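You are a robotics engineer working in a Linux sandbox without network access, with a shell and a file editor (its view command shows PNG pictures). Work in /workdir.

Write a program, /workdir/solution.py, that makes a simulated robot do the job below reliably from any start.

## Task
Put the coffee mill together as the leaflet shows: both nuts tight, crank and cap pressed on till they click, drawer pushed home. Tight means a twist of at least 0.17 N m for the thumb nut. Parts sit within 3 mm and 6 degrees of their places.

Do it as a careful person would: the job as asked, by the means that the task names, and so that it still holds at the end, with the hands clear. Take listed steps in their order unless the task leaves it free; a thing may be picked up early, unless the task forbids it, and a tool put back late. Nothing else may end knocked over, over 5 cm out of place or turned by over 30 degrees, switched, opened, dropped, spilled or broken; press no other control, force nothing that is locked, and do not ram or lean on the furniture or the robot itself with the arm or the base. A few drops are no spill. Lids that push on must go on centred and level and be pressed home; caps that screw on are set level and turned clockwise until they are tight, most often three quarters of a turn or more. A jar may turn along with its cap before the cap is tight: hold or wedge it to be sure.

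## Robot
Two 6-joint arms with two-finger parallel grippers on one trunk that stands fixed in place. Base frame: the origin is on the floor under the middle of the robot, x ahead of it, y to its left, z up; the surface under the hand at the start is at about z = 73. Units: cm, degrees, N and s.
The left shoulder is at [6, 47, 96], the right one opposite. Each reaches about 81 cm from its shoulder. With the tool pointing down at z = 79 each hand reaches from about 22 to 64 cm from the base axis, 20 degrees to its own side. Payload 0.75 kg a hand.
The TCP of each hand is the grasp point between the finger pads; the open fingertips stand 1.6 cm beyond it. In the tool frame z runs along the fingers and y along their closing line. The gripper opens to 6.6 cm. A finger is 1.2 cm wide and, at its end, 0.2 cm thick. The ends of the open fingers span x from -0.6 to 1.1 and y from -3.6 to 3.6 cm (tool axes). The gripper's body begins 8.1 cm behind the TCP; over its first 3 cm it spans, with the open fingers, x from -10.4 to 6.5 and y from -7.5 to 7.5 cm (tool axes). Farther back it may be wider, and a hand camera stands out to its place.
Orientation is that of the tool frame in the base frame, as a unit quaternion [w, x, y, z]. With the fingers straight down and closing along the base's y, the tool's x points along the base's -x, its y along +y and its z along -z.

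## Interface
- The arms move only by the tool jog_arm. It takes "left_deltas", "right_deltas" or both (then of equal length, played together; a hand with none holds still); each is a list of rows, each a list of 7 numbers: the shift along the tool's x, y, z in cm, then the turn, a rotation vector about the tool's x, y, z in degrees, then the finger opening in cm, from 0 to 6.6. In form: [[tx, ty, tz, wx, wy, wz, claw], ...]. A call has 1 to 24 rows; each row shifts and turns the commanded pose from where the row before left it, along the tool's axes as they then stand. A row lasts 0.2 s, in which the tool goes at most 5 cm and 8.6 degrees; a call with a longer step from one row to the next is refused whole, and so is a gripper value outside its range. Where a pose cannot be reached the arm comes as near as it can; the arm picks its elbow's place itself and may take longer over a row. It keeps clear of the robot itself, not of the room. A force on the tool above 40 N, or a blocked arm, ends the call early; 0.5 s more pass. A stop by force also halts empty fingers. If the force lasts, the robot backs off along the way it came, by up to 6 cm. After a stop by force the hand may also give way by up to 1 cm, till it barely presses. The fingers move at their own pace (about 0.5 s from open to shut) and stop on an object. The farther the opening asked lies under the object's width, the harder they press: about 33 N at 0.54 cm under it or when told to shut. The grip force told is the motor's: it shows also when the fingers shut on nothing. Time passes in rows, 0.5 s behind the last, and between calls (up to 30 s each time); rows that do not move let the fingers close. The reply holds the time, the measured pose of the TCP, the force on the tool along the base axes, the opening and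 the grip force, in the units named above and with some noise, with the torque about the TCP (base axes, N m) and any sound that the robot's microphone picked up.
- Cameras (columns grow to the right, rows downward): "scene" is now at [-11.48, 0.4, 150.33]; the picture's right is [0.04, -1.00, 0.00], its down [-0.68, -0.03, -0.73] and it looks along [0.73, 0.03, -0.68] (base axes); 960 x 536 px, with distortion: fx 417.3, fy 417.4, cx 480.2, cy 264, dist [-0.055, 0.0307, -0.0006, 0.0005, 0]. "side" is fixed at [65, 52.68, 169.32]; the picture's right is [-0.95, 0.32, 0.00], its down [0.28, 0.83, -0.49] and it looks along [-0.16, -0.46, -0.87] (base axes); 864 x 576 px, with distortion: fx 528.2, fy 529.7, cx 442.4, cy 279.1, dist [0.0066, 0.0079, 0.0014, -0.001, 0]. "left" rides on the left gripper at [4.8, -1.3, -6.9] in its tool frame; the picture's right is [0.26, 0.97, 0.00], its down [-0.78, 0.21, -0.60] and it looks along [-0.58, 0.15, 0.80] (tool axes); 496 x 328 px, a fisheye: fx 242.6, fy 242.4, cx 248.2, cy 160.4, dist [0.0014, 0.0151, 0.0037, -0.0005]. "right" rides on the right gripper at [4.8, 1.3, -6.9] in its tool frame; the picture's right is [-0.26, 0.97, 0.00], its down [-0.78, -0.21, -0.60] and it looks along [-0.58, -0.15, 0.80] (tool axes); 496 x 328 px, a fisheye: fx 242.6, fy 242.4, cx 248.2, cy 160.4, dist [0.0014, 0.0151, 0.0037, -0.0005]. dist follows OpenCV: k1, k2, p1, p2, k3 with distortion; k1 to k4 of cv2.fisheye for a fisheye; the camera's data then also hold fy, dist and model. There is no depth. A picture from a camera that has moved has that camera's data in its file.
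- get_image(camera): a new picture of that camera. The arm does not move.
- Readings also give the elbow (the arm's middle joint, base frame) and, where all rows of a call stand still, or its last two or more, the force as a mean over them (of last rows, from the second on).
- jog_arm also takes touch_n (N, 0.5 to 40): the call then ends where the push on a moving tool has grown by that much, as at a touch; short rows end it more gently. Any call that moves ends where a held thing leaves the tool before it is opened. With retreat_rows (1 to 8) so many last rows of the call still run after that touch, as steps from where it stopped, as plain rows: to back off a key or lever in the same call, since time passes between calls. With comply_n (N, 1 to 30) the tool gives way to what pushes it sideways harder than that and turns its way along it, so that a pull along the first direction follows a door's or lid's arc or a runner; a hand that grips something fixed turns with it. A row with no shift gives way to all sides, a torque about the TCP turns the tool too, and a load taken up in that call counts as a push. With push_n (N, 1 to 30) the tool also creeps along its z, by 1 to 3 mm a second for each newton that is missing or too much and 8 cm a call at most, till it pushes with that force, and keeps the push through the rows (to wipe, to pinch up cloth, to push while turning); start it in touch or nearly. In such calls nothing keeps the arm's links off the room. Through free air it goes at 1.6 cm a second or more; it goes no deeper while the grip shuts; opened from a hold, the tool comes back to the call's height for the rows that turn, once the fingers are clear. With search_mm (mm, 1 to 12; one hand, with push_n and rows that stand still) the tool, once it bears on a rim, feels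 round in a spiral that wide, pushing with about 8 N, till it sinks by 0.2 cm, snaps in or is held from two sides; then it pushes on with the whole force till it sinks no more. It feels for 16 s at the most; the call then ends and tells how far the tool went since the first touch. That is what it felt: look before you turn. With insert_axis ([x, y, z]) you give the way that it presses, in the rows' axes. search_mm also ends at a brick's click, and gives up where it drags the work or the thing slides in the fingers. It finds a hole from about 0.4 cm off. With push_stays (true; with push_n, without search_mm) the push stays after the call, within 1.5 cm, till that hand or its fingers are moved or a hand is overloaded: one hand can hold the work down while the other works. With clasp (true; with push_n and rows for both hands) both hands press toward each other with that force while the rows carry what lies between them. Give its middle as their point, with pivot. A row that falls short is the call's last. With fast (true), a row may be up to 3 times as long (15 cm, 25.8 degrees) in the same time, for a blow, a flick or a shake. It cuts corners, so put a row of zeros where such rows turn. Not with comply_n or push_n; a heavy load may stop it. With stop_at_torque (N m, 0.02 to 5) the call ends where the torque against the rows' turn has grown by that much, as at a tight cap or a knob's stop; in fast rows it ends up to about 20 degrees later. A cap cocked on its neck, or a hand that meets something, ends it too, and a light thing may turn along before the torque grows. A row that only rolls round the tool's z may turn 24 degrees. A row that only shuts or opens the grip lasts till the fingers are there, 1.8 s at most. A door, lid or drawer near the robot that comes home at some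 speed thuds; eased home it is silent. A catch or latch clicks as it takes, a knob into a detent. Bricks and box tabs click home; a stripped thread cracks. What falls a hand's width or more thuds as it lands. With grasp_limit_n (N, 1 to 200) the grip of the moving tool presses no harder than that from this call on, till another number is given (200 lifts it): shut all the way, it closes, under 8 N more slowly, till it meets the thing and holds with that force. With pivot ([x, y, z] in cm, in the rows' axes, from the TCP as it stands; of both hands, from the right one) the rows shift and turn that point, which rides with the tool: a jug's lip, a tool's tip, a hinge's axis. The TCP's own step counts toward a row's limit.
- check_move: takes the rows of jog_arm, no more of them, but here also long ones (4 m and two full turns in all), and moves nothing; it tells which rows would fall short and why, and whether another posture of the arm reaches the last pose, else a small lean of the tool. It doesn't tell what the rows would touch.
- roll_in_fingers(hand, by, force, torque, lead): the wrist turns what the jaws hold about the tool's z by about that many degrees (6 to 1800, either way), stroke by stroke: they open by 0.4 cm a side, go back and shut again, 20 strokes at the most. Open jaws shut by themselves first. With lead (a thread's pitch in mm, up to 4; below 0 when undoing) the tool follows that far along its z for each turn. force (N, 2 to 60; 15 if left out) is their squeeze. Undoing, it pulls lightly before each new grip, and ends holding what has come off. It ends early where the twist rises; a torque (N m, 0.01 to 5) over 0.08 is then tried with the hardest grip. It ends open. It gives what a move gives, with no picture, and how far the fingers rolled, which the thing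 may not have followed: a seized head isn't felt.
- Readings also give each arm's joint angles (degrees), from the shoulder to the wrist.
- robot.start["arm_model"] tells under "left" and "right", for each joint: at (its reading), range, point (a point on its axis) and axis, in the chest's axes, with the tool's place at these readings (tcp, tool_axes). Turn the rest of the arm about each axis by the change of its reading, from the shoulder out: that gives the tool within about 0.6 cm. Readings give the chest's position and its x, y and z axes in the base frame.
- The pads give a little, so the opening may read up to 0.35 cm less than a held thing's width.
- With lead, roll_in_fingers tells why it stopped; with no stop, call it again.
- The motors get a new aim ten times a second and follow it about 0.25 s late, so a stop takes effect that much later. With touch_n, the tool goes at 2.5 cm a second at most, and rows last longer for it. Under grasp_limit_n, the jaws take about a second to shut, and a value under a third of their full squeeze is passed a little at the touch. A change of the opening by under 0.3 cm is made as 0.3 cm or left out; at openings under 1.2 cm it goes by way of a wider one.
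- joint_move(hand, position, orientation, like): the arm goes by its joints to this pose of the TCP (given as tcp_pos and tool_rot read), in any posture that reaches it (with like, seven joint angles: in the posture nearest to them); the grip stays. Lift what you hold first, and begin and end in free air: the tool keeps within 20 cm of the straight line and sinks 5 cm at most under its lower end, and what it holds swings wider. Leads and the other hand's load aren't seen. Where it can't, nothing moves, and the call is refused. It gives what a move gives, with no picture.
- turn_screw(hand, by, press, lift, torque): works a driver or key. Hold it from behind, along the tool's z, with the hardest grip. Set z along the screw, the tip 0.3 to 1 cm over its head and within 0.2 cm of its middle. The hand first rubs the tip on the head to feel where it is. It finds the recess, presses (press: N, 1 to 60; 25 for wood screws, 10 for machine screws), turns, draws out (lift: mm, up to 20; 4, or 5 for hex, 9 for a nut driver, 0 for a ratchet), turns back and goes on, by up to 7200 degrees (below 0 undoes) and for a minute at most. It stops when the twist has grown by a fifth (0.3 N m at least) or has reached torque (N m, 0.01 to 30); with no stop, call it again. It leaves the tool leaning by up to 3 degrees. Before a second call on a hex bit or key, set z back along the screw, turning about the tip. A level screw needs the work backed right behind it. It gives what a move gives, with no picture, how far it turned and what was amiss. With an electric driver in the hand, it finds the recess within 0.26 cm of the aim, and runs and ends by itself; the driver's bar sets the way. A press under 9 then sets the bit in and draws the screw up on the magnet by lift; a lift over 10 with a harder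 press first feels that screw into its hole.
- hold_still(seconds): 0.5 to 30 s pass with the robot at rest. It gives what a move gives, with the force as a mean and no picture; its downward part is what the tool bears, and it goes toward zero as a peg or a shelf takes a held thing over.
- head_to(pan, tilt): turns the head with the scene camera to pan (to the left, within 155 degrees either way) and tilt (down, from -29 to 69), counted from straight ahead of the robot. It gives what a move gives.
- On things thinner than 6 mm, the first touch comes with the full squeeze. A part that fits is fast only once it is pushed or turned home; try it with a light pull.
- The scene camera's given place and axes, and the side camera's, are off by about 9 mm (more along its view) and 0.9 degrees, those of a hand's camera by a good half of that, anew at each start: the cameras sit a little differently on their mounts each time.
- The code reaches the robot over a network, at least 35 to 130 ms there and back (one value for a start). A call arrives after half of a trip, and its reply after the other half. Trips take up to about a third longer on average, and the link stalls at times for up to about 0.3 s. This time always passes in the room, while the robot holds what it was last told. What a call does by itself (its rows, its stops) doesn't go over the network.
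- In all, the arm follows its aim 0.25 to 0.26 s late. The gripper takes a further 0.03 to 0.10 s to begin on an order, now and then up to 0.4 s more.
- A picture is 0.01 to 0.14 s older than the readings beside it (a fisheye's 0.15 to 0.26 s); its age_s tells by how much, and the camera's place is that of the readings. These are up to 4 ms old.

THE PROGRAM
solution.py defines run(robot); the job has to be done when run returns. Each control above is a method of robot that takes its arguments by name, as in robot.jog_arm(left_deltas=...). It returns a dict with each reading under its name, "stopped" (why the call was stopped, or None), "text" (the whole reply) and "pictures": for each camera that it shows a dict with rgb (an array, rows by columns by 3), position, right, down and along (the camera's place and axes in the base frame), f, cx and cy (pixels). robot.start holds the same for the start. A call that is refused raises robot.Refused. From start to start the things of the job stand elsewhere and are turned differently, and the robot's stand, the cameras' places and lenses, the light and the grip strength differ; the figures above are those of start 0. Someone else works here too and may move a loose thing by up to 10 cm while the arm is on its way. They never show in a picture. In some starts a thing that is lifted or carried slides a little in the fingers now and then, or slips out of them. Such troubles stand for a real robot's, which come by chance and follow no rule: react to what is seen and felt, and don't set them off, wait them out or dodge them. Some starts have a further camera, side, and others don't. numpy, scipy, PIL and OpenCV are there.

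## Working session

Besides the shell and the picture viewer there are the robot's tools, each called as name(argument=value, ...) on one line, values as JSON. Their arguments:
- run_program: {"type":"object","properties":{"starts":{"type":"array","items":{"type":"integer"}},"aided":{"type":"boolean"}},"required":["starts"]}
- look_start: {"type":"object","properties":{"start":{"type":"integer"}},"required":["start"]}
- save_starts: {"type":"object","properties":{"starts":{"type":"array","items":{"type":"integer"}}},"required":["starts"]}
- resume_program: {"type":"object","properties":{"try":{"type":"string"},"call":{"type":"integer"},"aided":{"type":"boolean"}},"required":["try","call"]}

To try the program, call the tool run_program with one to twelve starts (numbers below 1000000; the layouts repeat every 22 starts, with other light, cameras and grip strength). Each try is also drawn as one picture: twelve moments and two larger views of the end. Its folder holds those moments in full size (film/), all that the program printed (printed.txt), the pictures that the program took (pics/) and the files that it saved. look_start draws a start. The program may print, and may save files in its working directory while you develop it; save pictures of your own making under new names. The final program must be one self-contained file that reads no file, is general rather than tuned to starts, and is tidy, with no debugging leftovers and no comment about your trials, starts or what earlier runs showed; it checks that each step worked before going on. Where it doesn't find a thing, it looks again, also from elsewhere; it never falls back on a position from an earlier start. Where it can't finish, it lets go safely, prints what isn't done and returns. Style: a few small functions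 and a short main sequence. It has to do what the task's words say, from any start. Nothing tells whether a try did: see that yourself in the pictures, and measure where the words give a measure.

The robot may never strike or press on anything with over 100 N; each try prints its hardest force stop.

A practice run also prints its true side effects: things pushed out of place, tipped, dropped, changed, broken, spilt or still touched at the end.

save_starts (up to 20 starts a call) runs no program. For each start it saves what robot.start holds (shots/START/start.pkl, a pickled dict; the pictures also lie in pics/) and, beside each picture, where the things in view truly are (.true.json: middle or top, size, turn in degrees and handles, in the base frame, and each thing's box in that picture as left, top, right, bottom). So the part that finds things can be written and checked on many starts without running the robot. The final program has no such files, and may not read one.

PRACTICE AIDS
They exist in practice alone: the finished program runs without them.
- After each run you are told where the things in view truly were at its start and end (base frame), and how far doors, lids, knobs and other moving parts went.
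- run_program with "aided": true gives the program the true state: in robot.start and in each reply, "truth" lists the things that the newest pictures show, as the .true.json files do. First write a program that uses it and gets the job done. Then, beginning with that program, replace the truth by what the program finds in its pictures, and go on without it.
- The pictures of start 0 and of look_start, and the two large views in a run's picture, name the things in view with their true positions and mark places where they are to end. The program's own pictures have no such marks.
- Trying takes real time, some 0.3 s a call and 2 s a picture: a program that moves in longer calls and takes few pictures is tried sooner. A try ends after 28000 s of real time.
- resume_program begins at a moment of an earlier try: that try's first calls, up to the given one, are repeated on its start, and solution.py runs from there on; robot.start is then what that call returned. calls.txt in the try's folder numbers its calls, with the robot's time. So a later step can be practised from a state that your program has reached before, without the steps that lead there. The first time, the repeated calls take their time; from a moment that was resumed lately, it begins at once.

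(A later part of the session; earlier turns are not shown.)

```bash
cd /workdir; cat src/d_arm.py src/e_plan.py
```

```text
# ---------------------------------------------------------------- the arms

UPPER_ARM, FOREARM, WRIST_TO_TOOL, ELBOW_OFFSET = 30.58, 30.0, 19.98, 11.25
JOINT_RANGE = np.array([[-120, -80, 30, -165, 12, -168], [120, 68.5, 160, 165, 120, 168]])
WIDE_OPEN = 6.6
TOOL = shift([0.41, 0, -0.12])                              # the fingers' own frame in that of the readings
SOFTNESS = np.array([0.115, 0.115, 0.1, 0.4, 0.26, 0.5])    # degrees that a joint gives for each N cm per degree


class Trouble(Exception):
    """Something that stops the present step."""


def forward(shoulder, q):
    waist, lift, elbow, twist, pitch, roll = np.moveaxis(q, -1, 0)
    return (shift(shoulder) @ spin(Z, waist) @ spin(Y, lift + ELBOW_OFFSET) @ shift(UPPER_ARM * Z) @ spin(Y, elbow - ELBOW_OFFSET)
            @ shift(FOREARM * Z) @ spin(Z, twist) @ spin(Y, pitch) @ spin(Z, roll) @ shift(WRIST_TO_TOOL * Z))


def inverse(shoulder, T):
    """The joints for a tool pose; out of reach, the elbow comes out straight."""
    wrist = place(T) - WRIST_TO_TOOL * axis_z(T) - shoulder
    span = np.minimum(norm(wrist, axis=-1), UPPER_ARM + FOREARM - 1e-6)
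    elbow = np.degrees(np.arccos(np.clip((span ** 2 - UPPER_ARM ** 2 - FOREARM ** 2) / (2 * UPPER_ARM * FOREARM), -1, 1)))
    lift = angle_between(wrist, Z) - np.degrees(np.arcsin(FOREARM * np.sin(np.radians(elbow)) / span))
    M = spin(Y, -lift - elbow) @ spin(Z, -bearing(wrist)) @ T
    return np.stack([bearing(wrist), lift - ELBOW_OFFSET, elbow + ELBOW_OFFSET, bearing(axis_z(M)),
                     angle_between(axis_z(M), Z), bearing(M[..., 2, :2] * [-1, 1])], -1)


def lag(q):
    """How far the joints' aims must lead them: the mean, and what friction adds in the way that they move."""
    reach = norm(place(forward(np.zeros(3), q))[:2]) / 60
    return np.array([0, 0.41 - 1.56 * reach, -0.5, 0, -0.1, 0]), np.array([0.11, 0.13 + 0.75 * reach, 0.4, 0.17, 0.14, 0.13])


def strain(q):
    """A cost that grows toward the ends of the joints' useful range and is infinite beyond them."""
    margin = np.minimum(q - JOINT_RANGE[0], JOINT_RANGE[1] - q)
    return np.where(margin.min(-1) > 0, np.exp(-np.abs(margin) / [5, 5, 9, 10, 8, 10]).sum(-1), np.inf)


def finger_section(z):
    """The ends in x and in y of a finger's cross-section."""
    back = (FINGERTIP - z) / 5.3
    return (-0.5 - 1.89 * back, 0.48 + 1.05 * back), (0.52 * back, 0.16 + 2.35 * back)


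def finger_shape(side, ends):
    return Shape(Hull("", [(x, side * y, z) for z in ends for x, y in itertools.product(*finger_section(z))]))


def hand_balls():
    """Balls that fill the hand: x, y, z, radius, and the share of the finger opening that adds to y."""
    balls = [(x, 1.6, z, 1.15) for x in (-1.9, -0.3, 1.3) for z in (-5.2, -7)]
    for z in (1.5, 1.15, 0.7, 0.1, -0.7, -1.6, -2.6, -3.7):
        (left, right), (inner, outer) = finger_section(z)
        r = (outer - inner) / 2
        balls += [(x, inner + r, z, r) for x in np.linspace(left + r, right - r, 3)]
    balls = [(x, side * y, z, r, side / 2) for x, y, z, r in balls for side in (1, -1)]
    balls += [(x, y, -9.7, 1.9, 0) for x in (-1.9, 1.1) for y in (-6, -3, 0, 3, 6)]
    balls += [(x, y, z, 1.9, 0) for x in (-6.3, -9.2) for y in (-1.1, 1.1) for z in (-10.1, -12.7)]
    balls += [(x, y, z, r, 0) for x, z, r in ((4.9, -7.5, 1.3), (3.8, -10, 1.7)) for y in (-1.5, 1.5)]
    return np.array(balls + [(-0.4, 0, z, 3.7, 0) for z in (-13, -17, -21)])


BALLS = hand_balls()
FINGERS = {side: (finger_shape(side, (FINGERTIP, -3.7)), Shape(block("", (-2.7, 2.1), (0.55 * side, 2.65 * side), (-8.1, -3.7))))
           for side in (1, -1)}
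PALM = Shape(block("", (-3.4, 2.6), (-7.5, 7.5), (-11, -8)), block("", (-10.8, 2.6), (-2.8, 2.8), (-24, -8.5)))


class Arm:
    """One arm. `hand` is where its fingers truly are: the readings, corrected by `bias` and `tool`.

    `claim` lists joints that it is about to pass, so that the other arm keeps out of the way.
    """

    def __init__(self, robot, side):
        self.robot, self.side = robot, side
        self.shoulder = np.array([6.0, 47 if side == "left" else -47, 96])
        self.bias, self.tool, self.doubt = np.zeros(6), TOOL, (1.2, 3)
        self.claw, self.load, self.claim, self.clicked = WIDE_OPEN, None, [], False
        self.read(robot.start)
        self.sent = forward(self.shoulder, self.q + lag(self.q)[0])
        self.given_mount = inv(self.told) @ camera_pose(robot.start["pictures"][side])
        self.mount = inv(self.tool) @ self.given_mount

    def pose_at(self, q):
        return forward(self.shoulder, q + self.bias) @ self.tool

    def joints_for(self, hand):
        return inverse(self.shoulder, hand @ inv(self.tool)) - self.bias

    def read(self, reply):
        told = shift(reply[self.side + "_tcp_pos"])
        told[:3, :3] = Rotation.from_quat(np.roll(reply[self.side + "_tool_rot"], -1)).as_matrix()
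        self.gap, self.force, self.torque = [np.array(reply[self.side + name]) for name in ("_finger_gap", "_ft_force", "_torque")]
        self.clicked |= any(sound in reply.get("text", "") for sound in ("snap", "click"))
        self.note(told)

    def note(self, told):
        self.told, self.q = told, inverse(self.shoulder, told)
        self.hand = Body(None, self.pose_at(self.q), self.doubt)
        self.fingers = [Body(FINGERS[side][k], shift(side * self.gap / 2 * Y), parent=self.hand) for k in (0, 1) for side in (1, -1)]
        if self.load:
            self.load.parent = self.hand

    def position(self):
        return place(self.hand.anchor)

    def corrected(self, pose):
        """A pose from the last fit, as the arm's readings will show it."""
        return self.hand.anchor @ inv(self.hand.pose) @ pose

    def balls(self, q, gap):
        """Centres of the balls that fill hand and forearm at these joints, and their radii."""
        hand = self.pose_at(q)
        centres = carry(hand, BALLS[:, :3] + np.multiply.outer(np.multiply.outer(gap, BALLS[:, 4]), Y))
        elbow = self.shoulder + UPPER_ARM * axis_z(spin(Z, q[..., 0]) @ spin(Y, q[..., 1] + ELBOW_OFFSET))
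        forearm = np.linspace(elbow, centres[..., -1, :], 5, endpoint=False, axis=-2)
        return np.concatenate([centres, forearm], -2), np.r_[BALLS[:, 3], [3.7] * 5]

    def play(self, poses, **options):
        """Sends the tool's aim through these poses. Returns why it was stopped, if it was."""
        rows = []
        for goal in poses:
            start, whole = self.sent, difference(goal, self.sent)
            count = int(max(norm(whole[:3]) / 4.8, norm(whole[3:]) / 8.3)) + 1
            for k in range(1, count + 1):
                step = inv(self.sent) @ nudge(start, whole * k / count)
                row = np.r_[place(step), turn_of(step)].round(2)
                self.sent = self.sent @ shift(row[:3]) @ turn(row[3:])
                rows.append([*row.tolist(), float(self.claw)])
        for first in range(0, len(rows), 24):
            reply = self.robot.jog_arm(**{self.side + "_deltas": rows[first:first + 24]}, **options)
            self.read(reply)
            if reply["stopped"] or options:
                self.sent = self.told
            if reply["stopped"]:
                return reply["stopped"]
        return None

    def lead(self):
        return inverse(self.shoulder, self.sent) - self.q

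    def grip(self, claw):
        self.claw = min(claw, WIDE_OPEN)
        self.play([self.sent] * 2)

    def relax(self):
        """Takes back any push, so that the arm just bears itself where it is."""
        self.play([forward(self.shoulder, self.q + lag(self.q)[0])] * 2)

    def feel_for_hole(self):
        """Presses the load down lightly and moves it round in a spiral until it sinks."""
        self.play([self.sent] * 3, push_n=6, search_mm=4, insert_axis=(-self.sent[2, :3]).tolist())
        self.relax()

    def follow(self, path, pace=3.5, claw=None, force=None):
        """Sets the claw, then moves by these joints at `pace` cm a row, leading each by its sag and play.

        A hand that is in touch with something is given the force with which it is to press on that.
        """
        poses, q, lead = [], self.q, self.lead()
        if claw is not None:
            self.claw, poses = claw, [self.sent]
        for goal in path:
            moves, (sag, play) = np.tanh((goal - q) / 0.3), lag(goal)
            before, lead = lead, sag + play * moves + np.clip(lead - sag, -play, play) * (1 - np.abs(moves))
            thrust = 0 if force is None else SOFTNESS * (place(self.pose_at(goal + np.eye(6)) - self.pose_at(goal)) @ force)
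            count = int(norm((goal - q) * [1.1, 1.1, 0.8, 0.45, 0.45, 0.45]) / pace) + 1
            steps = np.linspace(q, goal, count + 1)[int(np.abs(lead - before).max() < 0.2):]
            poses += list(forward(self.shoulder, steps + lead + thrust))
            q = goal
        stopped = self.play(poses + poses[-1:])
        if stopped:
            raise Trouble(f"the {self.side} arm was {stopped.split(';')[0]}")
        if force is None:
            self.sent = forward(self.shoulder, self.q + 0.8 * self.lead() + 0.2 * lead)

    def move_straight(self, goal, pace=1.5):
        whole = difference(goal, self.hand.anchor)
        count = int(max(norm(whole[:3]) / 2.5, norm(whole[3:]) / 8)) + 1
        self.follow(self.joints_for(nudge(self.hand.anchor, np.outer(np.arange(1, count + 1) / count, whole))), pace)

    def withdraw(self, step):
        self.move_straight(shift(step) @ self.hand.anchor)

    def twitch(self, step, tip, way):
        """Makes a small step of the tip, as far as it can with joints that need not first cross their play."""
        weight = np.diag([1, 1, 1, 0.1, 0.1, 0.1])
        weight[:3, :3] -= 0.5 * np.outer(way, way)
        slope = weight @ difference(self.pose_at(self.q + np.eye(6)) @ tip, self.hand.anchor @ tip).T
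        lead, moves, (sag, play) = self.lead(), np.linalg.solve(slope, weight @ step), lag(self.q)
        ahead = np.clip(play - np.sign(moves) * (lead - sag), 0, 2 * play)
        free = np.abs(moves) > [0, 0.2 * ahead[1] * (moves[1] < 0), 0.15 + 0.2 * ahead[2], 0, 0, 0]
        moves[~free], moves[free] = 0, np.linalg.lstsq(slope[:, free], weight @ step, rcond=0.01)[0]
        lead += moves + 0.7 * np.tanh(moves / 0.1) * np.clip(play - np.sign(moves) * (lead - sag), 0, 2 * play)
        return self.play([forward(self.shoulder, self.q + lead)])

    def ease(self, goal, tip=np.eye(4), way=Z, tolerance=0.1, pace=0.3, give=0.7):
        """Brings the tip, a frame on the hand, to goal against `way`, steering by the readings in short steps.

        Returns False where it is held up so that its aim gets `give` cm ahead of it.
        """
        ahead, error = 0.0, difference(goal, self.hand.anchor @ tip)
        for _ in range(12 + int(2 * norm(error[:3]) / pace)):
            left = -error[:3] @ way
            aside = error[:3] + left * way
            if left < 0.08 and (norm(aside) < tolerance or left < -0.12):
                break
            advance = np.clip(0.6 * left, 0.08, pace) if left > 0.08 + 1.5 * max(0, norm(aside) - tolerance) else 0
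            stopped = self.twitch(np.r_[0.7 * aside - advance * way, 0.5 * error[3:]], tip, way)
            error = difference(goal, self.hand.anchor @ tip)
            ahead = max(0.0, ahead + advance - max(0.0, left + error[:3] @ way))
            if stopped or ahead > give:
                return False
        return True

    def press(self, tip, way, limit):
        """Presses the tip against `way`, harder step by step, and keeps it from straying, until something clicks."""
        goal = self.hand.anchor @ tip
        for _ in range(30):
            error = difference(goal, self.hand.anchor @ tip)
            stopped = self.twitch(np.r_[error[:3] - (error[:3] @ way + 0.35) * way, error[3:]], tip, way)
            if self.clicked or stopped or self.force @ way > limit:
                break
        self.relax()


# ---------------------------------------------------------------- the bench: what stands where, and how to get round it

ROOM = Shape(block("", (-30, 19.5), (-62, 62), (0, 84)),          # the robot's own stand
             block("", (0, 120), (-90, -60), (0, 200)),           # the wall on the right
             block("", (56, 120), (-90, 90), (124, 200)))         # the cupboard overhead
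SURROUNDS = Shape(block("table", (-60, 60), (-90, 90), (-20, TABLE)),  # in the board's frame: the table and the leaflet
                  Hull("", [(x, y, z) for y in (-8, 52) for x, z in ((14, TABLE), (24, 26), (40, 26), (40, TABLE))]))
GRADE = np.r_[np.clip(0.15 + 0.1 * (FINGERTIP - BALLS[:, 2]), 0, 1.3), [1.5] * 5]    # room wanted round each ball
LIFTS = np.outer([0, 1.2, 4], Z)


class Part(Body):
    """A part of the mill, with its `goal` in the box's frame; once it is built in, it has a `seat` and rides on the box."""

    def __init__(self, kind, pose, goal=None):
        super().__init__(kind.shape, pose)
        self.kind, self.goal, self.seat, self.views, self.tried = kind, goal, None, [], []

    def centre(self):
        return carry(self.world(), self.shape.middle)


def distances(points, bodies, limit=7.0):
    """How far each point is from the nearest body, up to limit."""
    flat = points.reshape(-1, 3)
    found = np.full(len(flat), limit)
    for body in bodies:
        for solid in body.shape.solids:
            T = body.world() @ solid.at
            corners = carry(T, solid.corners)
            low, high = corners.min(0) - limit, corners.max(0) + limit
            near = np.flatnonzero((flat[:, 1] > low[1]) & (flat[:, 1] < high[1]) & (flat[:, 2] < high[2]))
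            near = near[(flat[near, 0] > low[0]) & (flat[near, 0] < high[0])]
            if len(near):
                found[near] = np.minimum(found[near], solid.distance(carry(inv(T), flat[near])))
    return found.reshape(points.shape[:-1])


class Bench:
    def __init__(self, robot):
        self.robot, self.random = robot, np.random.default_rng(0)
        self.parts = [Part(kind, np.eye(4), kind.seats[i]) for kind, i in STEPS]
        self.arms = [Arm(robot, side) for side in ("left", "right")]
        self.board = Body(BOARD, shift([55, 0, 74.5]))
        self.mill, self.head = Body(BOX, np.eye(4), parent=self.board), None
        self.furniture = [Body(ROOM, np.eye(4)), Body(SURROUNDS, np.eye(4), parent=self.board)]

    def other(self, arm):
        return self.arms[1 - self.arms.index(arm)]

    def things(self, but=None):
        return [self.mill, self.board] + [part for part in self.parts if part is not but]

    def seated(self):
        return [part for part in self.parts if part.seat is not None]

    def loose(self):
        return [part for part in self.parts if part.seat is None]

    @contextlib.contextmanager
    def keeping_high(self):
        """Keeps the hands above anything that may lie about unseen."""
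        self.furniture.append(Body(Shape(block("", (-24, 18), (-48, 48), (TABLE, 11))), np.eye(4), parent=self.board))
        try:
            yield
        finally:
            self.furniture.pop()

    def snap(self, arm):
        """A view from the arm's camera."""
        picture = self.robot.get_image(camera=arm.side)["pictures"][arm.side]
        arm.note(camera_pose(picture) @ inv(arm.given_mount))
        other = self.other(arm)
        screens = self.things() + arm.fingers + other.fingers + [Body(PALM, other.hand.pose)]
        return View(picture, Body(None, arm.mount, parent=arm.hand), screens)

    def apart(self, arm, points):
        """How far points are from the other arm, where it is and where it is about to go."""
        other = self.other(arm)
        balls = [other.balls(q, other.gap + 1) for q in (other.q, *other.claim)]
        return np.min([(cdist(points.reshape(-1, 3), centres) - radii).min(1) for centres, radii in balls], 0).reshape(points.shape[:-1])

    def room(self, arm, q):
        """The least free room round the arm and its load at each of these joints."""
        centres, radii = arm.balls(q, arm.gap)
        if arm.load:
            skin = carry(arm.load.pose, arm.load.shape.edges(99 * Z + X, 2.0)[0])
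            centres, radii = np.concatenate([centres, carry(arm.pose_at(q), skin)], -2), np.r_[radii, np.zeros(len(skin))]
        free = np.minimum(distances(centres, self.things(but=arm.load) + self.furniture), self.apart(arm, centres) - 1.5)
        return (free - radii).min(-1)

    def travel(self, arm, goal):
        """Takes the arm to these joints by the safest of several ways: straight, over the top, or first aside."""
        def raised(q, height):
            lifts = q + np.outer(np.arange(40), [0, -1.5, 0.6, 0, 0, 0])
            return lifts[np.argmax(place(arm.pose_at(lifts))[:, 2] > height)]

        def risk(path):
            legs = [(a, b, np.abs(b - a) @ [1, 1, 1, 0.3, 0.3, 0.2]) for a, b in zip([arm.q] + path, path)]
            q = np.concatenate([np.linspace(a, b, int(length / 2.5) + 2)[1:] for a, b, length in legs])
            room = self.room(arm, q)
            return np.exp(-room / 0.6).sum() + 0.003 * len(q), room.min()

        least = min(0, self.room(arm, arm.q[None])[0] - 0.1)
        direct = [[goal]] + [[raised(arm.q, height), raised(goal, height), goal] for height in range(84, 113, 7)]
        asides = arm.joints_for(shift(self.random.normal(0, 6, (40, 3))) @ arm.hand.anchor)
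        detours = ([q, raised(q, 98), raised(goal, 98), goal] for q in asides if strain(q) < np.inf)
        for paths in (direct, detours):
            (_, room), path = min(((risk(path), path) for path in paths), key=lambda option: option[0], default=((0, -9), []))
            if room >= least:
                break
        else:
            raise Trouble(f"no free way for the {arm.side} arm")
        for q in path:
            if np.abs(q - arm.q).max() > 0.5 and not (q is not goal and np.array_equal(q, goal)):
                arm.follow([q], 3.0 if arm.load else 4.0)

    def park(self, arm):
        q = arm.joints_for(shift([33, 0.85 * arm.shoulder[1], 104]) @ aim(0, 0))
        if np.abs(q - arm.q).max() > 3:
            self.travel(arm, q)

    def viewpoint(self, arm, target, azimuth, elevation, distance):
        """Joints from which the arm's camera sees target from about that direction and distance, or None."""
        count, draw = 5000, self.random.uniform
        turns = aim(bearing(target - arm.shoulder) + draw(-90, 90, count), draw(0, 65, count), draw(-170, 170, count))
        rays = turns[:, :3, :3] @ arm.mount[:3, :3] @ unit(np.array([0, -0.17, 1]))
        spans = distance + self.random.exponential(3, count)
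        eyes = target - spans[:, None] * rays
        q = arm.joints_for(shift(eyes) @ turns @ shift(-place(arm.mount)))
        cost = angle_between(rays, axis_z(aim(azimuth, 90 - elevation))) + 2.5 * spans + 10 * strain(q) + 0.02 * np.abs(q - arm.q).sum(1)
        best = [i for i in np.argsort(cost)[:1500] if cost[i] < np.inf]
        screens = [b for b in self.things() if b.shape.distance(carry(inv(b.world()), target[None]))[0] > 0.6]
        for first in range(0, len(best), 25):
            some = best[first:first + 25]
            sight = distances(np.linspace(eyes[some], target, 24)[:-2], screens).min(0)
            free = np.flatnonzero((self.room(arm, q[some]) > 1.8) & (sight > 0.2))
            if len(free):
                return q[some[free[0]]]
        return None

    def look(self, arm, target, azimuth, elevation, distance):
        """A list with the view of target from about there, or with none where the arm cannot get there."""
        q = self.viewpoint(arm, target, azimuth, elevation, distance)
        if q is None:
            return []
        self.travel(arm, q)
        return [self.snap(arm)]

    def look_from_side(self, arm, point, azimuth, elevation, distance):
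        """Like look, with a point of the board's frame and an azimuth that are mirrored for the right arm."""
        side = np.sign(arm.shoulder[1])
        return self.look(arm, carry(self.board.pose, np.multiply(point, [1, side, 1])), -side * azimuth, elevation, distance)

    def hand_costs(self, arm, hands, gaps, shifts, bodies, least=0.0):
        """What it costs to bring the hand, open by gaps, to each of these poses from each of the shifts away."""
        tilt = angle_between(axis_z(hands), -Z)
        cost = np.where(tilt < 82, 0.15 * np.maximum(tilt - 62, 0), np.inf)
        gaps, tight = np.broadcast_to(gaps, cost.shape), np.full(len(cost), np.inf)
        for away in shifts:
            live = np.flatnonzero(cost < np.inf)
            q = arm.joints_for(shift(away) @ hands[live]) if len(live) else np.zeros((0, 6))
            cost[live] += strain(q) / len(shifts)
            live, q = live[cost[live] < np.inf], q[cost[live] < np.inf]
            if not len(live):
                break
            centres, radii = arm.balls(q, gaps[live])
            tight[live] = np.minimum(tight[live], ((distances(centres, bodies, 5.5) - radii) / GRADE).min(1))
            cost[tight < least] = np.inf
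        return cost + 3 * np.exp(-1.5 * np.maximum(tight, -1)) + 15 * np.maximum(0.3 - tight, 0)

    def grasp_costs(self, arm, part, pose, shifts, allowed=True, shunned=()):
        """For each grasp of the part at pose: its lowest cost over the part's turns, and that hand pose.

        A grasp costs more if it would not do with the part tipped a little in the fingers, or is like a shunned one.
        """
        kind = part.kind
        hands, allowed = pose @ kind.turns[:, None] @ kind.grasps, np.broadcast_to(allowed, len(kind.grasps))
        cost = np.full(hands.shape[:2], np.inf)
        cost[:, allowed] = self.hand_costs(
            arm, hands[:, allowed].reshape(-1, 4, 4), np.tile(opening(kind.widths[allowed]), len(hands)), shifts,
            self.things(but=part) + self.furniture + [Body(kind.shape, pose)]).reshape(len(hands), -1)
        for hand in shunned:
            cost += 1.5 * (norm(difference(hand, hands) * [9, 9, 9, 1, 1, 1], axis=-1) < 30)
        best = cost.min(0).reshape(-1, len(LEANS))
        tipped = np.clip(np.max([np.roll(best, steps, 1) for steps in (-2, 2)], 0), best, best + 5)
        return (0.65 * best + 0.35 * tipped).ravel() + 0.15 / kind.depths, hands[cost.argmin(0), np.arange(len(kind.grasps))]

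    def free_spot(self, part):
        """The roomiest place on the table that both hands reach."""
        spots = np.array([(x, y, place(self.board.pose)[2] + TABLE) for x in (30, 31.5, 33) for y in np.arange(-14, 15, 2)])
        room = distances(spots + 2 * Z, [p for p in self.parts if p is not part], 13.0)
        return spots[np.argmax(room - 0.12 * np.abs(spots[:, 1]) - 0.2 * np.abs(spots[:, 0] - 31))]

    def stopovers(self, part, rests):
        """Poses in which the part, lying in one of these ways, may be set down to be taken anew."""
        kind, spot = part.kind, self.free_spot(part)
        return [resting(kind, spin(Z, yaw) @ rest, spot) for rest in rests
                for yaw in range(0, 1 if len(kind.turns) > 2 and abs(rest[2, 2]) > 0.9 else 360, 30)]

    def plan(self, part, seat, toll):
        """The first move (arm, grasp, hand pose, next pose) of the best chain to the part's seat, with a toll on each move."""
        kind, taken = part.kind, [self.grasp_costs(arm, part, part.world(), LIFTS, shunned=part.tried) for arm in self.arms]
        nodes = [np.array([cost for cost, _ in taken]),
                 np.array([self.grasp_costs(arm, part, seat, seating_shifts(kind), kind.seating)[0] for arm in self.arms])]
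        poses = [part.world(), seat]
        if (nodes[0] + nodes[1]).min() > toll + 1.5:
            poses += self.stopovers(part, [rest for rest in kind.rests if rest[2, 2] > max(-0.5, axis_z(part.world())[2] - 0.6)])
            nodes += [np.array([self.grasp_costs(arm, part, pose, LIFTS[::2])[0] for arm in self.arms]) for pose in poses[2:]]
        moves = np.array([[(a + b).min() + toll for b in nodes] for a in nodes])
        total = moves[0] + shortest_path(moves, directed=False, indices=1)
        step = 1 + np.argmin(total[1:])
        if total[step] == np.inf:
            raise Trouble(f"no way to take the {kind.name}")
        side, grasp = np.unravel_index(np.argmin(nodes[0] + nodes[step]), nodes[0].shape)
        return self.arms[side], grasp, taken[side][1][grasp], poses[step]


def opening(width):
    return np.minimum(width + 1.4, WIDE_OPEN)


def seating_shifts(kind):
    top = kind.gates[0] + 2
    return np.outer(np.linspace(kind.proud, top, int(top / 2.5) + 2), kind.way)


def resting(kind, turned, spot):
    """The pose of a part that is turned so and lies with its middle over spot."""
    corners = carry(turned, kind.shape.corners)
    return shift(spot - np.r_[carry(turned, kind.shape.middle)[:2], corners[:, 2].min()]) @ turned
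```

```bash
cd /workdir; cat src/f_calib.py src/f_find.py
```

```text
# ---------------------------------------------------------------- finding the mill and calibrating against it


def best_fit(sightings, body, poses, reaches):
    """Fits from each of these poses of body and keeps the best; returns its support."""
    results = []
    for body.pose in poses:
        results.append((fit(sightings, reaches), body.pose))
    body.pose = max(results, key=lambda result: result[0])[1]
    return fit(sightings, (3, 2, 2))


def register(view, mover, bodies, reach):
    """Corrects mover, which is or carries the view's camera, so that the bodies fit the picture."""
    start, eye, guesses = mover.pose, inv(mover.world()) @ view.camera.world(), []
    for roll in np.linspace(-1, 1, 5) * reach / 7:
        mover.pose = start @ eye @ spin(Z, roll) @ inv(eye)
        (right, down), score = slide(view, bodies, reach)
        guesses.append((score, mover.pose @ eye @ turn(np.degrees([down, -right, 0]) / view.f) @ inv(eye)))
    guesses.sort(key=lambda guess: -guess[0])
    return best_fit([(view, body) for body in bodies], mover, [pose for _, pose in guesses[:3]], (10, 8, 6, 6, 4, 4))


def recentre(view, body, reach):
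    """Shifts a body across the line of sight to where the picture shows it, at most `reach` pixels away."""
    pixels, _ = slide(view, [body], reach)
    middle = carry(body.world(), body.shape.middle)
    slope = (view.project(middle + 0.1 * np.eye(3)) - view.project(middle)).T / 0.1
    return shift(np.linalg.pinv(slope) @ pixels) @ body.pose


def scene_view(bench, pan=0, tilt=48):
    bench.robot.head_to(pan=pan, tilt=tilt)
    picture = bench.robot.get_image(camera="scene")["pictures"]["scene"]
    return View(picture, Body(None, camera_pose(picture), (0.9, 0.9)), [bench.mill, bench.board])


def find_board(bench):
    """Finds the board, with the box on it, in the head camera's picture."""
    for pan, tilt in ((0, 48), (12, 40), (-12, 55)):
        view, board, guesses = scene_view(bench, pan, tilt), bench.board, []
        height = place(board.pose)[2]
        for x, y in itertools.product((48, 56, 64), range(-24, 25, 8)):
            board.pose = shift([x, y, height])
            pixels, score = slide(view, [bench.mill, board], 22)
            guesses.append((score, shift(view.point_at(view.project(place(board.pose)) + pixels, height))))
        guesses.sort(key=lambda guess: -guess[0])
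        view.camera.loosen(None)
        board.loosen((30, 30, 1, 0.5, 0.5, 4))
        support = best_fit([(view, bench.mill), (view, board)], board, [pose for _, pose in guesses[:4]], (8, 6, 4, 3))
        board.pose = shift([*view.point_at(view.project(place(board.pose)), height)]) @ spin(Z, bearing(board.pose[:, 0]))
        board.loosen(None)
        if support > 0.35:
            return
    raise Trouble("the mill's box was not found")


def calibrate_camera(bench, arm):
    """Finds where the hand's camera sits from how it sees the fingers."""
    camera, sightings = Body(None, arm.mount, (0.7, 0.4)), []
    for claw in (2.0, 5.5):
        arm.grip(claw)
        picture = bench.snap(arm).picture
        fingers = [Body(finger.shape, finger.pose) for finger in arm.fingers]
        view = View(picture, camera, fingers)
        sightings += [(view, finger) for finger in fingers[:2]]
    starts = shift(list(itertools.product((-0.7, 0, 0.7), repeat=3))) @ arm.mount
    best_fit(sightings, camera, starts, (18, 14, 10, 6, 4, 3))
    arm.mount = camera.pose


def adjust_arms(bench, sights, board):
    """Finds the joint offsets, tool offsets and place of the board that explain the sights best."""
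    spreads = np.r_[([1.5] * 6 + [0.3] * 3 + [1.2] * 3) * 2, 2, 2, 0.4, 0.05, 0.05, 1.5]

    def residuals(x):
        step = x * spreads
        for arm, own in zip(bench.arms, step[:24].reshape(2, 12)):
            arm.bias, arm.tool = own[:6], nudge(TOOL, own[6:])
        bench.board.pose = nudge(board, step[24:])
        misses = [weight @ difference(bench.board.pose @ seen, arm.pose_at(q)) for arm, q, seen, weight in sights]
        return np.concatenate([x] + [miss / (1 + miss @ miss / 12) ** 0.25 for miss in misses])

    residuals(least_squares(residuals, np.zeros(len(spreads)), ftol=1e-3).x)
    for arm in bench.arms:
        arm.note(arm.told)


def calibrate_arms(bench):
    """Each hand looks at the mill from several sides; the joints' readings are then corrected to agree with that."""
    board, sights = bench.board.pose, []
    for arm in bench.arms:
        known = 0
        for viewpoint in CALIBRATION_VIEWS:
            views = bench.look_from_side(arm, *viewpoint)
            if views and register(views[0], arm.hand, [bench.mill, bench.board], 45 if known < 2 else 20) > 0.4:
                weight = np.linalg.cholesky(inv(arm.hand.spread + np.diag(np.repeat([0.05, 0.15], 3) ** 2))).T
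                sights.append((arm, arm.q, inv(bench.board.pose) @ arm.hand.pose, weight))
                adjust_arms(bench, sights, board)
                known += 1
        if known < 4:
            raise Trouble(f"the {arm.side} camera did not make out the mill")
        arm.doubt = (0.12, 0.3)
        bench.park(arm)


def get_ready(bench):
    """Finds the mill and calibrates both cameras and both arms."""
    for arm in bench.arms:
        bench.park(arm)
    find_board(bench)
    for arm in bench.arms:
        calibrate_camera(bench, arm)
    with bench.keeping_high():
        calibrate_arms(bench)


CALIBRATION_VIEWS = [((-2, 0, 5), 30, 45, 28), ((-3, 0, 7), 45, 65, 18), ((-3, 0, 7), 10, 35, 20), ((0, 0, 7), 75, 40, 18),
                     ((-3, 0, 7), 45, 25, 18), ((-6, 0, 3), 0, 55, 26), ((0, 14, 2), 60, 55, 30), ((-3, 22, 0), 20, 60, 32)]


# ---------------------------------------------------------------- finding the parts

PAINTS = {"": ((-0.3, 0, 0), (0.6, 0.25, 0.25)),                # mean and spread of the tones, against the board's
          "board": ((-0.03, 0, 0), (0.17, 0.04, 0.047)), "table": ((-0.06, -0.24, -0.29), (0.22, 0.06, 0.05)),
          "brass": ((-0.41, 0.1, 0.55), (0.3, 0.1, 0.2)), "iron": ((-0.8, -0.07, -0.22), (0.3, 0.08, 0.12)),
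          "red": ((-0.86, 0.55, 0.2), (0.36, 0.2, 0.11)), "walnut": ((-0.73, 0.1, 0.04), (0.3, 0.08, 0.1)),
          "wood": ((-0.28, 0.04, 0.03), (0.28, 0.06, 0.08)), "steel": ((-0.23, -0.05, -0.15), (0.33, 0.1, 0.14))}
MEANS, SPREADS = np.float32(list(PAINTS.values())).transpose(1, 0, 2)
WORST = np.float32([-0.15 if paint in ("wood", "steel") else -1 for paint in PAINTS])    # these two may look like the ground
SLANTS = np.radians(np.arange(0, 180, 22.5, dtype=np.float32))
DIRECTIONS = unit(np.array([v for v in itertools.product(range(-2, 3), repeat=3) if max(np.abs(v)) == 2]))
EDGE_POINTS, FACE_POINTS = 36, 24
SURVEY_VIEWS = [((-12, 32, 0), 40, 70, 34), ((6, 34, 0), 10, 65, 34), ((8, 10, 0), 70, 65, 32), ((-14, 8, 0), 50, 70, 34)]


def paints_of(*bodies):
    return np.array([list(PAINTS).index(solid.paint) for body in bodies for solid in body.shape.solids])


def evenly(mask, count):
    found = np.flatnonzero(mask)
    return found[((np.arange(count) + 0.5) * len(found) / count).astype(int)]


@functools.cache
def templates(kind):
    """The part as seen from each of DIRECTIONS: points on its edges, next to those and on its faces; paints; length; area."""
    rows, shape, step = [], kind.shape, kind.shape.radius / 14
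    grid = np.mgrid[-14:15, -14:15].reshape(2, -1).T * step
    for direction in DIRECTIONS:
        eye = shape.middle + 25 * direction + 0.01
        points, tangents, shown = shape.edges(eye, step)
        shown[shown] = shape.hits(eye, points[shown] - eye).min(0) > 0.995
        rays = shape.middle - eye + grid @ np.linalg.svd(direction[None])[2][1:]
        hits = shape.hits(eye, rays)
        met = hits.min(0) < np.inf
        edge, face = evenly(shown, EDGE_POINTS), evenly(met, FACE_POINTS)
        rows.append((np.r_[points[edge], points[edge] + 0.1 * tangents[edge], eye + rays[face] * hits.min(0)[face, None]],
                     paints_of(kind)[hits.argmin(0)[face]], shown.sum() * step, met.sum() * step ** 2))
    return [np.array(column) for column in zip(*rows)]


def paint_odds(colour, expected):
    """For each pixel and paint, from -1 to 1: whether that paint explains the pixel better than the expected one."""
    ground = np.isin(expected, (1, 2))
    colour = colour - (np.median((colour - MEANS[expected])[ground], 0) if ground.any() else 0)
    odds = -3 * np.log1p((((colour[:, :, None] - MEANS) / SPREADS) ** 2).sum(-1) / 3) - np.log(SPREADS).sum(1)
    rival = np.maximum(np.take_along_axis(odds, expected[..., None], 2), odds.max(2, keepdims=True) - 3)
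    return np.maximum(np.tanh((odds - rival) / 2), WORST)


def edge_odds(colour):
    """For each pixel and slant, from 0 to 1: how clearly an edge runs there."""
    across, down = [cv2.Sobel(colour, -1, *order, scale=0.125) for order in ((1, 0), (0, 1))]
    a, b, c = (across ** 2).sum(-1), (across * down).sum(-1), (down ** 2).sum(-1)
    clarity = (a + c) / (0.5 * (a + c + cv2.dilate(a + c, np.ones((3, 3)))) + 0.035 ** 2)
    return clarity[..., None] * (0.5 + 0.5 * np.cos(2 * SLANTS - np.arctan2(-2 * b, c - a)[..., None])) ** 5


class Clues:
    """The edges and paints in a view that the known bodies do not explain."""

    def __init__(self, view, known):
        grid, colour = np.stack(np.meshgrid(*[np.arange(0.5, n, 2) for n in view.size]), -1), tones(view.rgb)
        self.view, self.rays, self.depth = view, view.rays(grid), 999.0 * view.covers(grid)
        expected = np.zeros(self.depth.shape, int)
        for body in known:
            for paint, depth in zip(paints_of(body), self.depths(body)):
                self.depth, expected = np.minimum(depth, self.depth), np.where(depth < self.depth, paint, expected)
        fresh = np.float32(expected > 0)
        for body in [body for body in known if body.shape is not SURROUNDS and paints_of(body).any()]:
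            column, row = ((view.project(carry(body.world(), view.outline(body, 2)[0])) + 0.5) // 2).astype(int).T
            fresh[row, column] = 0
        fresh = cv2.erode(fresh, np.ones((3, 3)))[..., None]
        paints = paint_odds(cv2.resize(colour, grid.shape[1::-1], interpolation=cv2.INTER_AREA), expected)
        self.paints = np.float16(paints * (0.3 + 0.7 * fresh))
        fresh = cv2.resize(fresh, colour.shape[1::-1])[..., None]
        edges = edge_odds(colour) * fresh
        self.edges = {blur: np.float16(cv2.dilate(edges, np.ones((blur, blur))) - 0.3 * fresh) for blur in (3, 5)}

    def depths(self, body):
        T = body.world()
        return body.shape.hits(carry(inv(T), self.view.eye()), self.rays @ T[:3, :3]).reshape(-1, *self.depth.shape)

    def explain(self, body):
        """Takes what shows this body out of account."""
        covered = np.uint8(self.depths(body).min(0) < self.depth + 1)
        self.depth[cv2.dilate(covered, np.ones((3, 3))) > 0] = 0

    def cells(self, points):
        """The pixels of points, their rows and columns, and whether they show."""
        pixels = self.view.project(points)
        column, row = np.moveaxis(np.clip(pixels + 0.5, 0, self.view.size - 1).astype(int), -1, 0)
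        return pixels, row, column, norm(points - self.view.eye(), axis=-1) < self.depth[row // 2, column // 2] + 0.7

    def weigh(self, kind, poses, blur=3):
        """For each pose of a part: how much speaks for it here, and how much could."""
        middles, found = carry(poses, kind.shape.middle[None])[:, 0], np.zeros((2, len(poses)))
        live = self.view.covers(self.view.project(middles), -10)
        poses, rays = poses[live], self.view.eye() - middles[live]
        which = ((rays[:, None] @ poses[:, :3, :3])[:, 0] @ DIRECTIONS.T).argmax(1)
        points, paints, length, area = [column[which] for column in templates(kind)]
        pixels, row, column, shown = self.cells(carry(poses, points))
        edge, ahead, face = slice(EDGE_POINTS), slice(EDGE_POINTS, 2 * EDGE_POINTS), slice(2 * EDGE_POINTS, None)
        slant = np.rint(bearing(pixels[:, ahead] - pixels[:, edge]) / 22.5).astype(int) % 8
        edges = self.edges[blur][row[:, edge], column[:, edge], slant] * shown[:, edge]
        faces = self.paints[row[:, face] // 2, column[:, face] // 2, paints] * shown[:, face]
        found[:, live] = (length * edges.mean(1) + area * faces.mean(1),
                          0.7 * length * shown[:, edge].mean(1) + area * shown[:, face].mean(1))
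        return found


def merit(clues, kind, poses, blur=3):
    batches = np.array_split(poses, len(poses) // 1000 + 1)
    score, most = np.hstack([sum(clue.weigh(kind, batch, blur) for clue in clues) for batch in batches])
    return score / (most + 1) ** 0.5


def likeness(clues, part):
    """The share of the possible evidence that the clues give for the part; below 0 where they speak against it."""
    score, most = sum(clue.weigh(part.kind, part.world()[None])[:, 0] for clue in clues)
    return score / (most + 5)


def ground(bench, points):
    """The height of the table, the board or the box under points of the board's frame."""
    x, y, (box_x, box_y, _) = points[..., 0], points[..., 1], np.float32(place(bench.mill.pose))
    on_board = (x > BOARD_X[0]) & (x < BOARD_X[1]) & (y > BOARD_Y[0]) & (y < BOARD_Y[1])
    return np.where(np.maximum(np.abs(x - box_x), np.abs(y - box_y)) < 5.5, BOX_TOP, np.where(on_board, BOARD_TOP, TABLE))


def settle(bench, kind, guesses):
    """Poses for rows of x, y, yaw, rest and two leans: the part lies on what is under it, or leans on the board's rim."""
    x, y, yaw, rest, lean, heel = guesses.T
    beyond = np.array([x - BOARD_X[1], y - BOARD_Y[1], BOARD_X[0] - x, BOARD_Y[0] - y])
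    rim = np.array([Y, -X, -Y, X])[beyond.argmax(0)]
    leaning = (lean > 0) & (beyond.max(0) > -2) & (beyond.max(0) < kind.shape.radius)
    poses = turn(leaning[:, None] * (lean[:, None] * rim + heel[:, None] * np.cross(Z, rim)))
    poses = shift(np.c_[x, y, 0 * x]) @ poses @ spin(Z, yaw) @ np.array(kind.rests)[rest.astype(int)] @ shift(-kind.shape.middle)
    skin = carry(np.float32(poses), np.float32(kind.skin))
    return bench.board.pose @ shift(np.outer((ground(bench, skin) - skin[..., 2]).max(1), Z)) @ poses


def suspects(bench, kind, clues):
    """Places in the board's frame, drawn by how much the views show there that may be a part of this kind."""
    spots = np.mgrid[-30:20:0.6, -50:50:0.6, 0.7:1].reshape(3, -1).T
    spots[:, 2] += ground(bench, spots)
    votes, count = 0, 0.5
    for clue in clues:
        _, row, column, shown = clue.cells(carry(bench.board.pose, spots))
        votes += shown * (clue.edges[5][row, column].max(1) + 0.5 * clue.paints[row // 2, column // 2][:, paints_of(kind)].max(1))
        count += shown
    weights = np.maximum(votes / count - 0.15, 1e-4)
    return bench.random.choice(spots[:, :2], int(1500 * kind.shape.radius), p=weights / weights.sum())


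def recognise(bench, kind, clues, spots):
    """The likeliest poses of a part of this kind with its middle near one of the spots, the best first."""
    draw, count = bench.random, len(spots)
    guesses = np.c_[spots, draw.uniform(0, 360, count), draw.integers(len(kind.rests), size=count),
                    draw.uniform(-45, 45, count) / max(1, kind.shape.radius / 3), draw.normal(0, 5, count)]
    guesses = guesses[np.argsort(-merit(clues, kind, settle(bench, kind, guesses), 5))]
    guesses = guesses[np.sort(np.unique(guesses[:, :4] // [3, 3, 60, 1], axis=0, return_index=True)[1])]
    for blur, keep, step in ((5, 60, 0.5), (5, 36, 0.35), (5, 24, 0.3), (3, 18, 0.2), (3, 14, 0.15), (3, 12, 0.1)):
        changes = draw.normal(0, step, (30, 6)) * [1, 1, 50 / kind.shape.radius, 0, 20, 20] * np.sign(np.arange(30))[:, None]
        trials = guesses[:keep, None] + changes
        merits = merit(clues, kind, settle(bench, kind, trials.reshape(-1, 6)), blur).reshape(len(trials), -1)
        guesses = trials[np.arange(len(trials)), merits.argmax(1)][np.argsort(-merits.max(1))]
    return settle(bench, kind, guesses)


def gather(bench, views, unknown):
    """The clues in these views, in which the unknown parts hide nothing."""
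    for view in views:
        view.screens = [body for body in view.screens if body not in unknown]
    return [Clues(view, view.screens + bench.furniture) for view in views]


def place_parts(bench, clues, parts):
    """Gives each part the pose that the clues speak for most; the surest part first takes its clues from the others."""
    def search(part):
        poses = np.r_[recognise(bench, part.kind, clues, suspects(bench, part.kind, clues))[:1], part.pose[None]]
        merits = merit(clues, part.kind, poses)
        part.pose = poses[merits.argmax()]
        return merits.max()

    offers = {part: search(part) for part in parts}
    while offers:
        part = max(offers, key=offers.get)
        if merit(clues, part.kind, part.pose[None])[0] < offers[part] - 0.3:
            offers[part] = search(part)
            continue
        del offers[part]
        for clue in clues:
            clue.explain(part)


def survey(bench):
    """Looks the whole bench over, with the head and with both hands, and finds all loose parts."""
    views = []
    with bench.keeping_high():
        for arm in bench.arms:
            bench.park(bench.other(arm))
            arm.grip(WIDE_OPEN)
            for point, azimuth, elevation, distance in SURVEY_VIEWS:
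                views += bench.look_from_side(arm, point, azimuth + bench.random.uniform(-15, 15), elevation, distance)
        views.append(overview(bench))
    for view in views[:-1]:
        fit([(view, bench.mill), (view, bench.board)], (4, 3, 2))
    place_parts(bench, gather(bench, views, bench.loose()), bench.loose())


def follow_mill(bench, view):
    """Sees in the head's view where the board and the box have slid to."""
    board, mill, box = bench.board, bench.mill, bench.mill.world()
    fit([(view, board.loosen((1, 1, 0.01, 0.01, 0.01, 1)))], (6, 4, 3, 2))
    board.loosen(None)
    mill.pose = start = inv(board.pose) @ box
    middle, guesses = carry(box, 5 * Z), []
    for yaw in range(-24, 25, 6):
        mill.pose = start @ spin(Z, yaw)
        pixels, score = slide(view, [mill], 45)
        guesses.append((score, inv(board.pose) @ shift(view.point_at(view.project(middle) + pixels, middle[2]) - middle) @ mill.world()))
    guesses.sort(key=lambda guess: -guess[0])
    mill.pose = start
    best_fit([(view, mill.loosen((9, 9, 0.01, 0.01, 0.01, 20)))], mill, [start] + [pose for _, pose in guesses[:3]], (6, 4, 3, 2))
    mill.loosen(None)


def overview(bench):
    """The head's view of the bench, with both hands out of the way. The first one corrects the head's camera."""
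    for arm in bench.arms:
        bench.park(arm)
    view = scene_view(bench)
    if bench.head is None:
        register(view, view.camera, [bench.mill, bench.board], 20)
        bench.head = view.camera.loosen(None)
    view.camera, view.screens = bench.head, view.screens + bench.seated()
    follow_mill(bench, view)
    return view


def look_closely(bench, part):
    """Views of the part from two sides."""
    arm = min(bench.arms, key=lambda arm: norm(arm.shoulder - part.centre()))
    arm.grip(WIDE_OPEN)
    toward, views = bearing(part.centre() - arm.shoulder) + bench.random.uniform(-10, 10), []
    for aside, elevation in ((-40, 55), (40, 50)):
        views += bench.look(arm, part.centre(), toward + aside, elevation, 11 + part.shape.radius)
    if not views:
        raise Trouble(f"no camera can get near the {part.kind.name}")
    return views


def identify(bench, part, views):
    """Fits the part's likeliest poses near its last one to the views and keeps the best. Returns whether that is good."""
    clues, kind, results = gather(bench, views, [part]), part.kind, []
    spots = carry(inv(bench.board.pose), part.centre())[:2] + bench.random.normal(0, 0.6, (int(600 * kind.shape.radius), 2))
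    for pose in [*recognise(bench, kind, clues, spots), part.pose]:
        if pose is part.pose or all(norm(turn_of(pose @ kind.turns @ inv(other)), axis=1).min() > 12 for _, other in results):
            trial = Part(kind, pose).loosen((0.5, 8))
            results.append((fit([(view, trial) for view in views], (7, 5, 4, 3, 2, 2)) + likeness(clues, trial), trial.pose))
    part.pose, part.views = max(results, key=lambda result: result[0])[1], views
    fair = 0.38 if WORST[paints_of(kind)].max() > -1 else 0.5
    return fit([(view, part.loosen((0.3, 4))) for view in views], (3, 2, 2)) > fair and likeness(clues, part) > fair - 0.23


def locate(bench, part):
    """Finds out just how the part lies; looks the bench over anew where anything is not where it was."""
    for attempt in range(4):
        clues = gather(bench, [overview(bench)], bench.loose())
        if attempt or any(likeness(clues, other) < -0.1 for other in bench.loose()):
            survey(bench)
        with contextlib.suppress(Trouble):
            if identify(bench, part, look_closely(bench, part)):
                return
    raise Trouble(f"the {part.kind.name} was not found")
```

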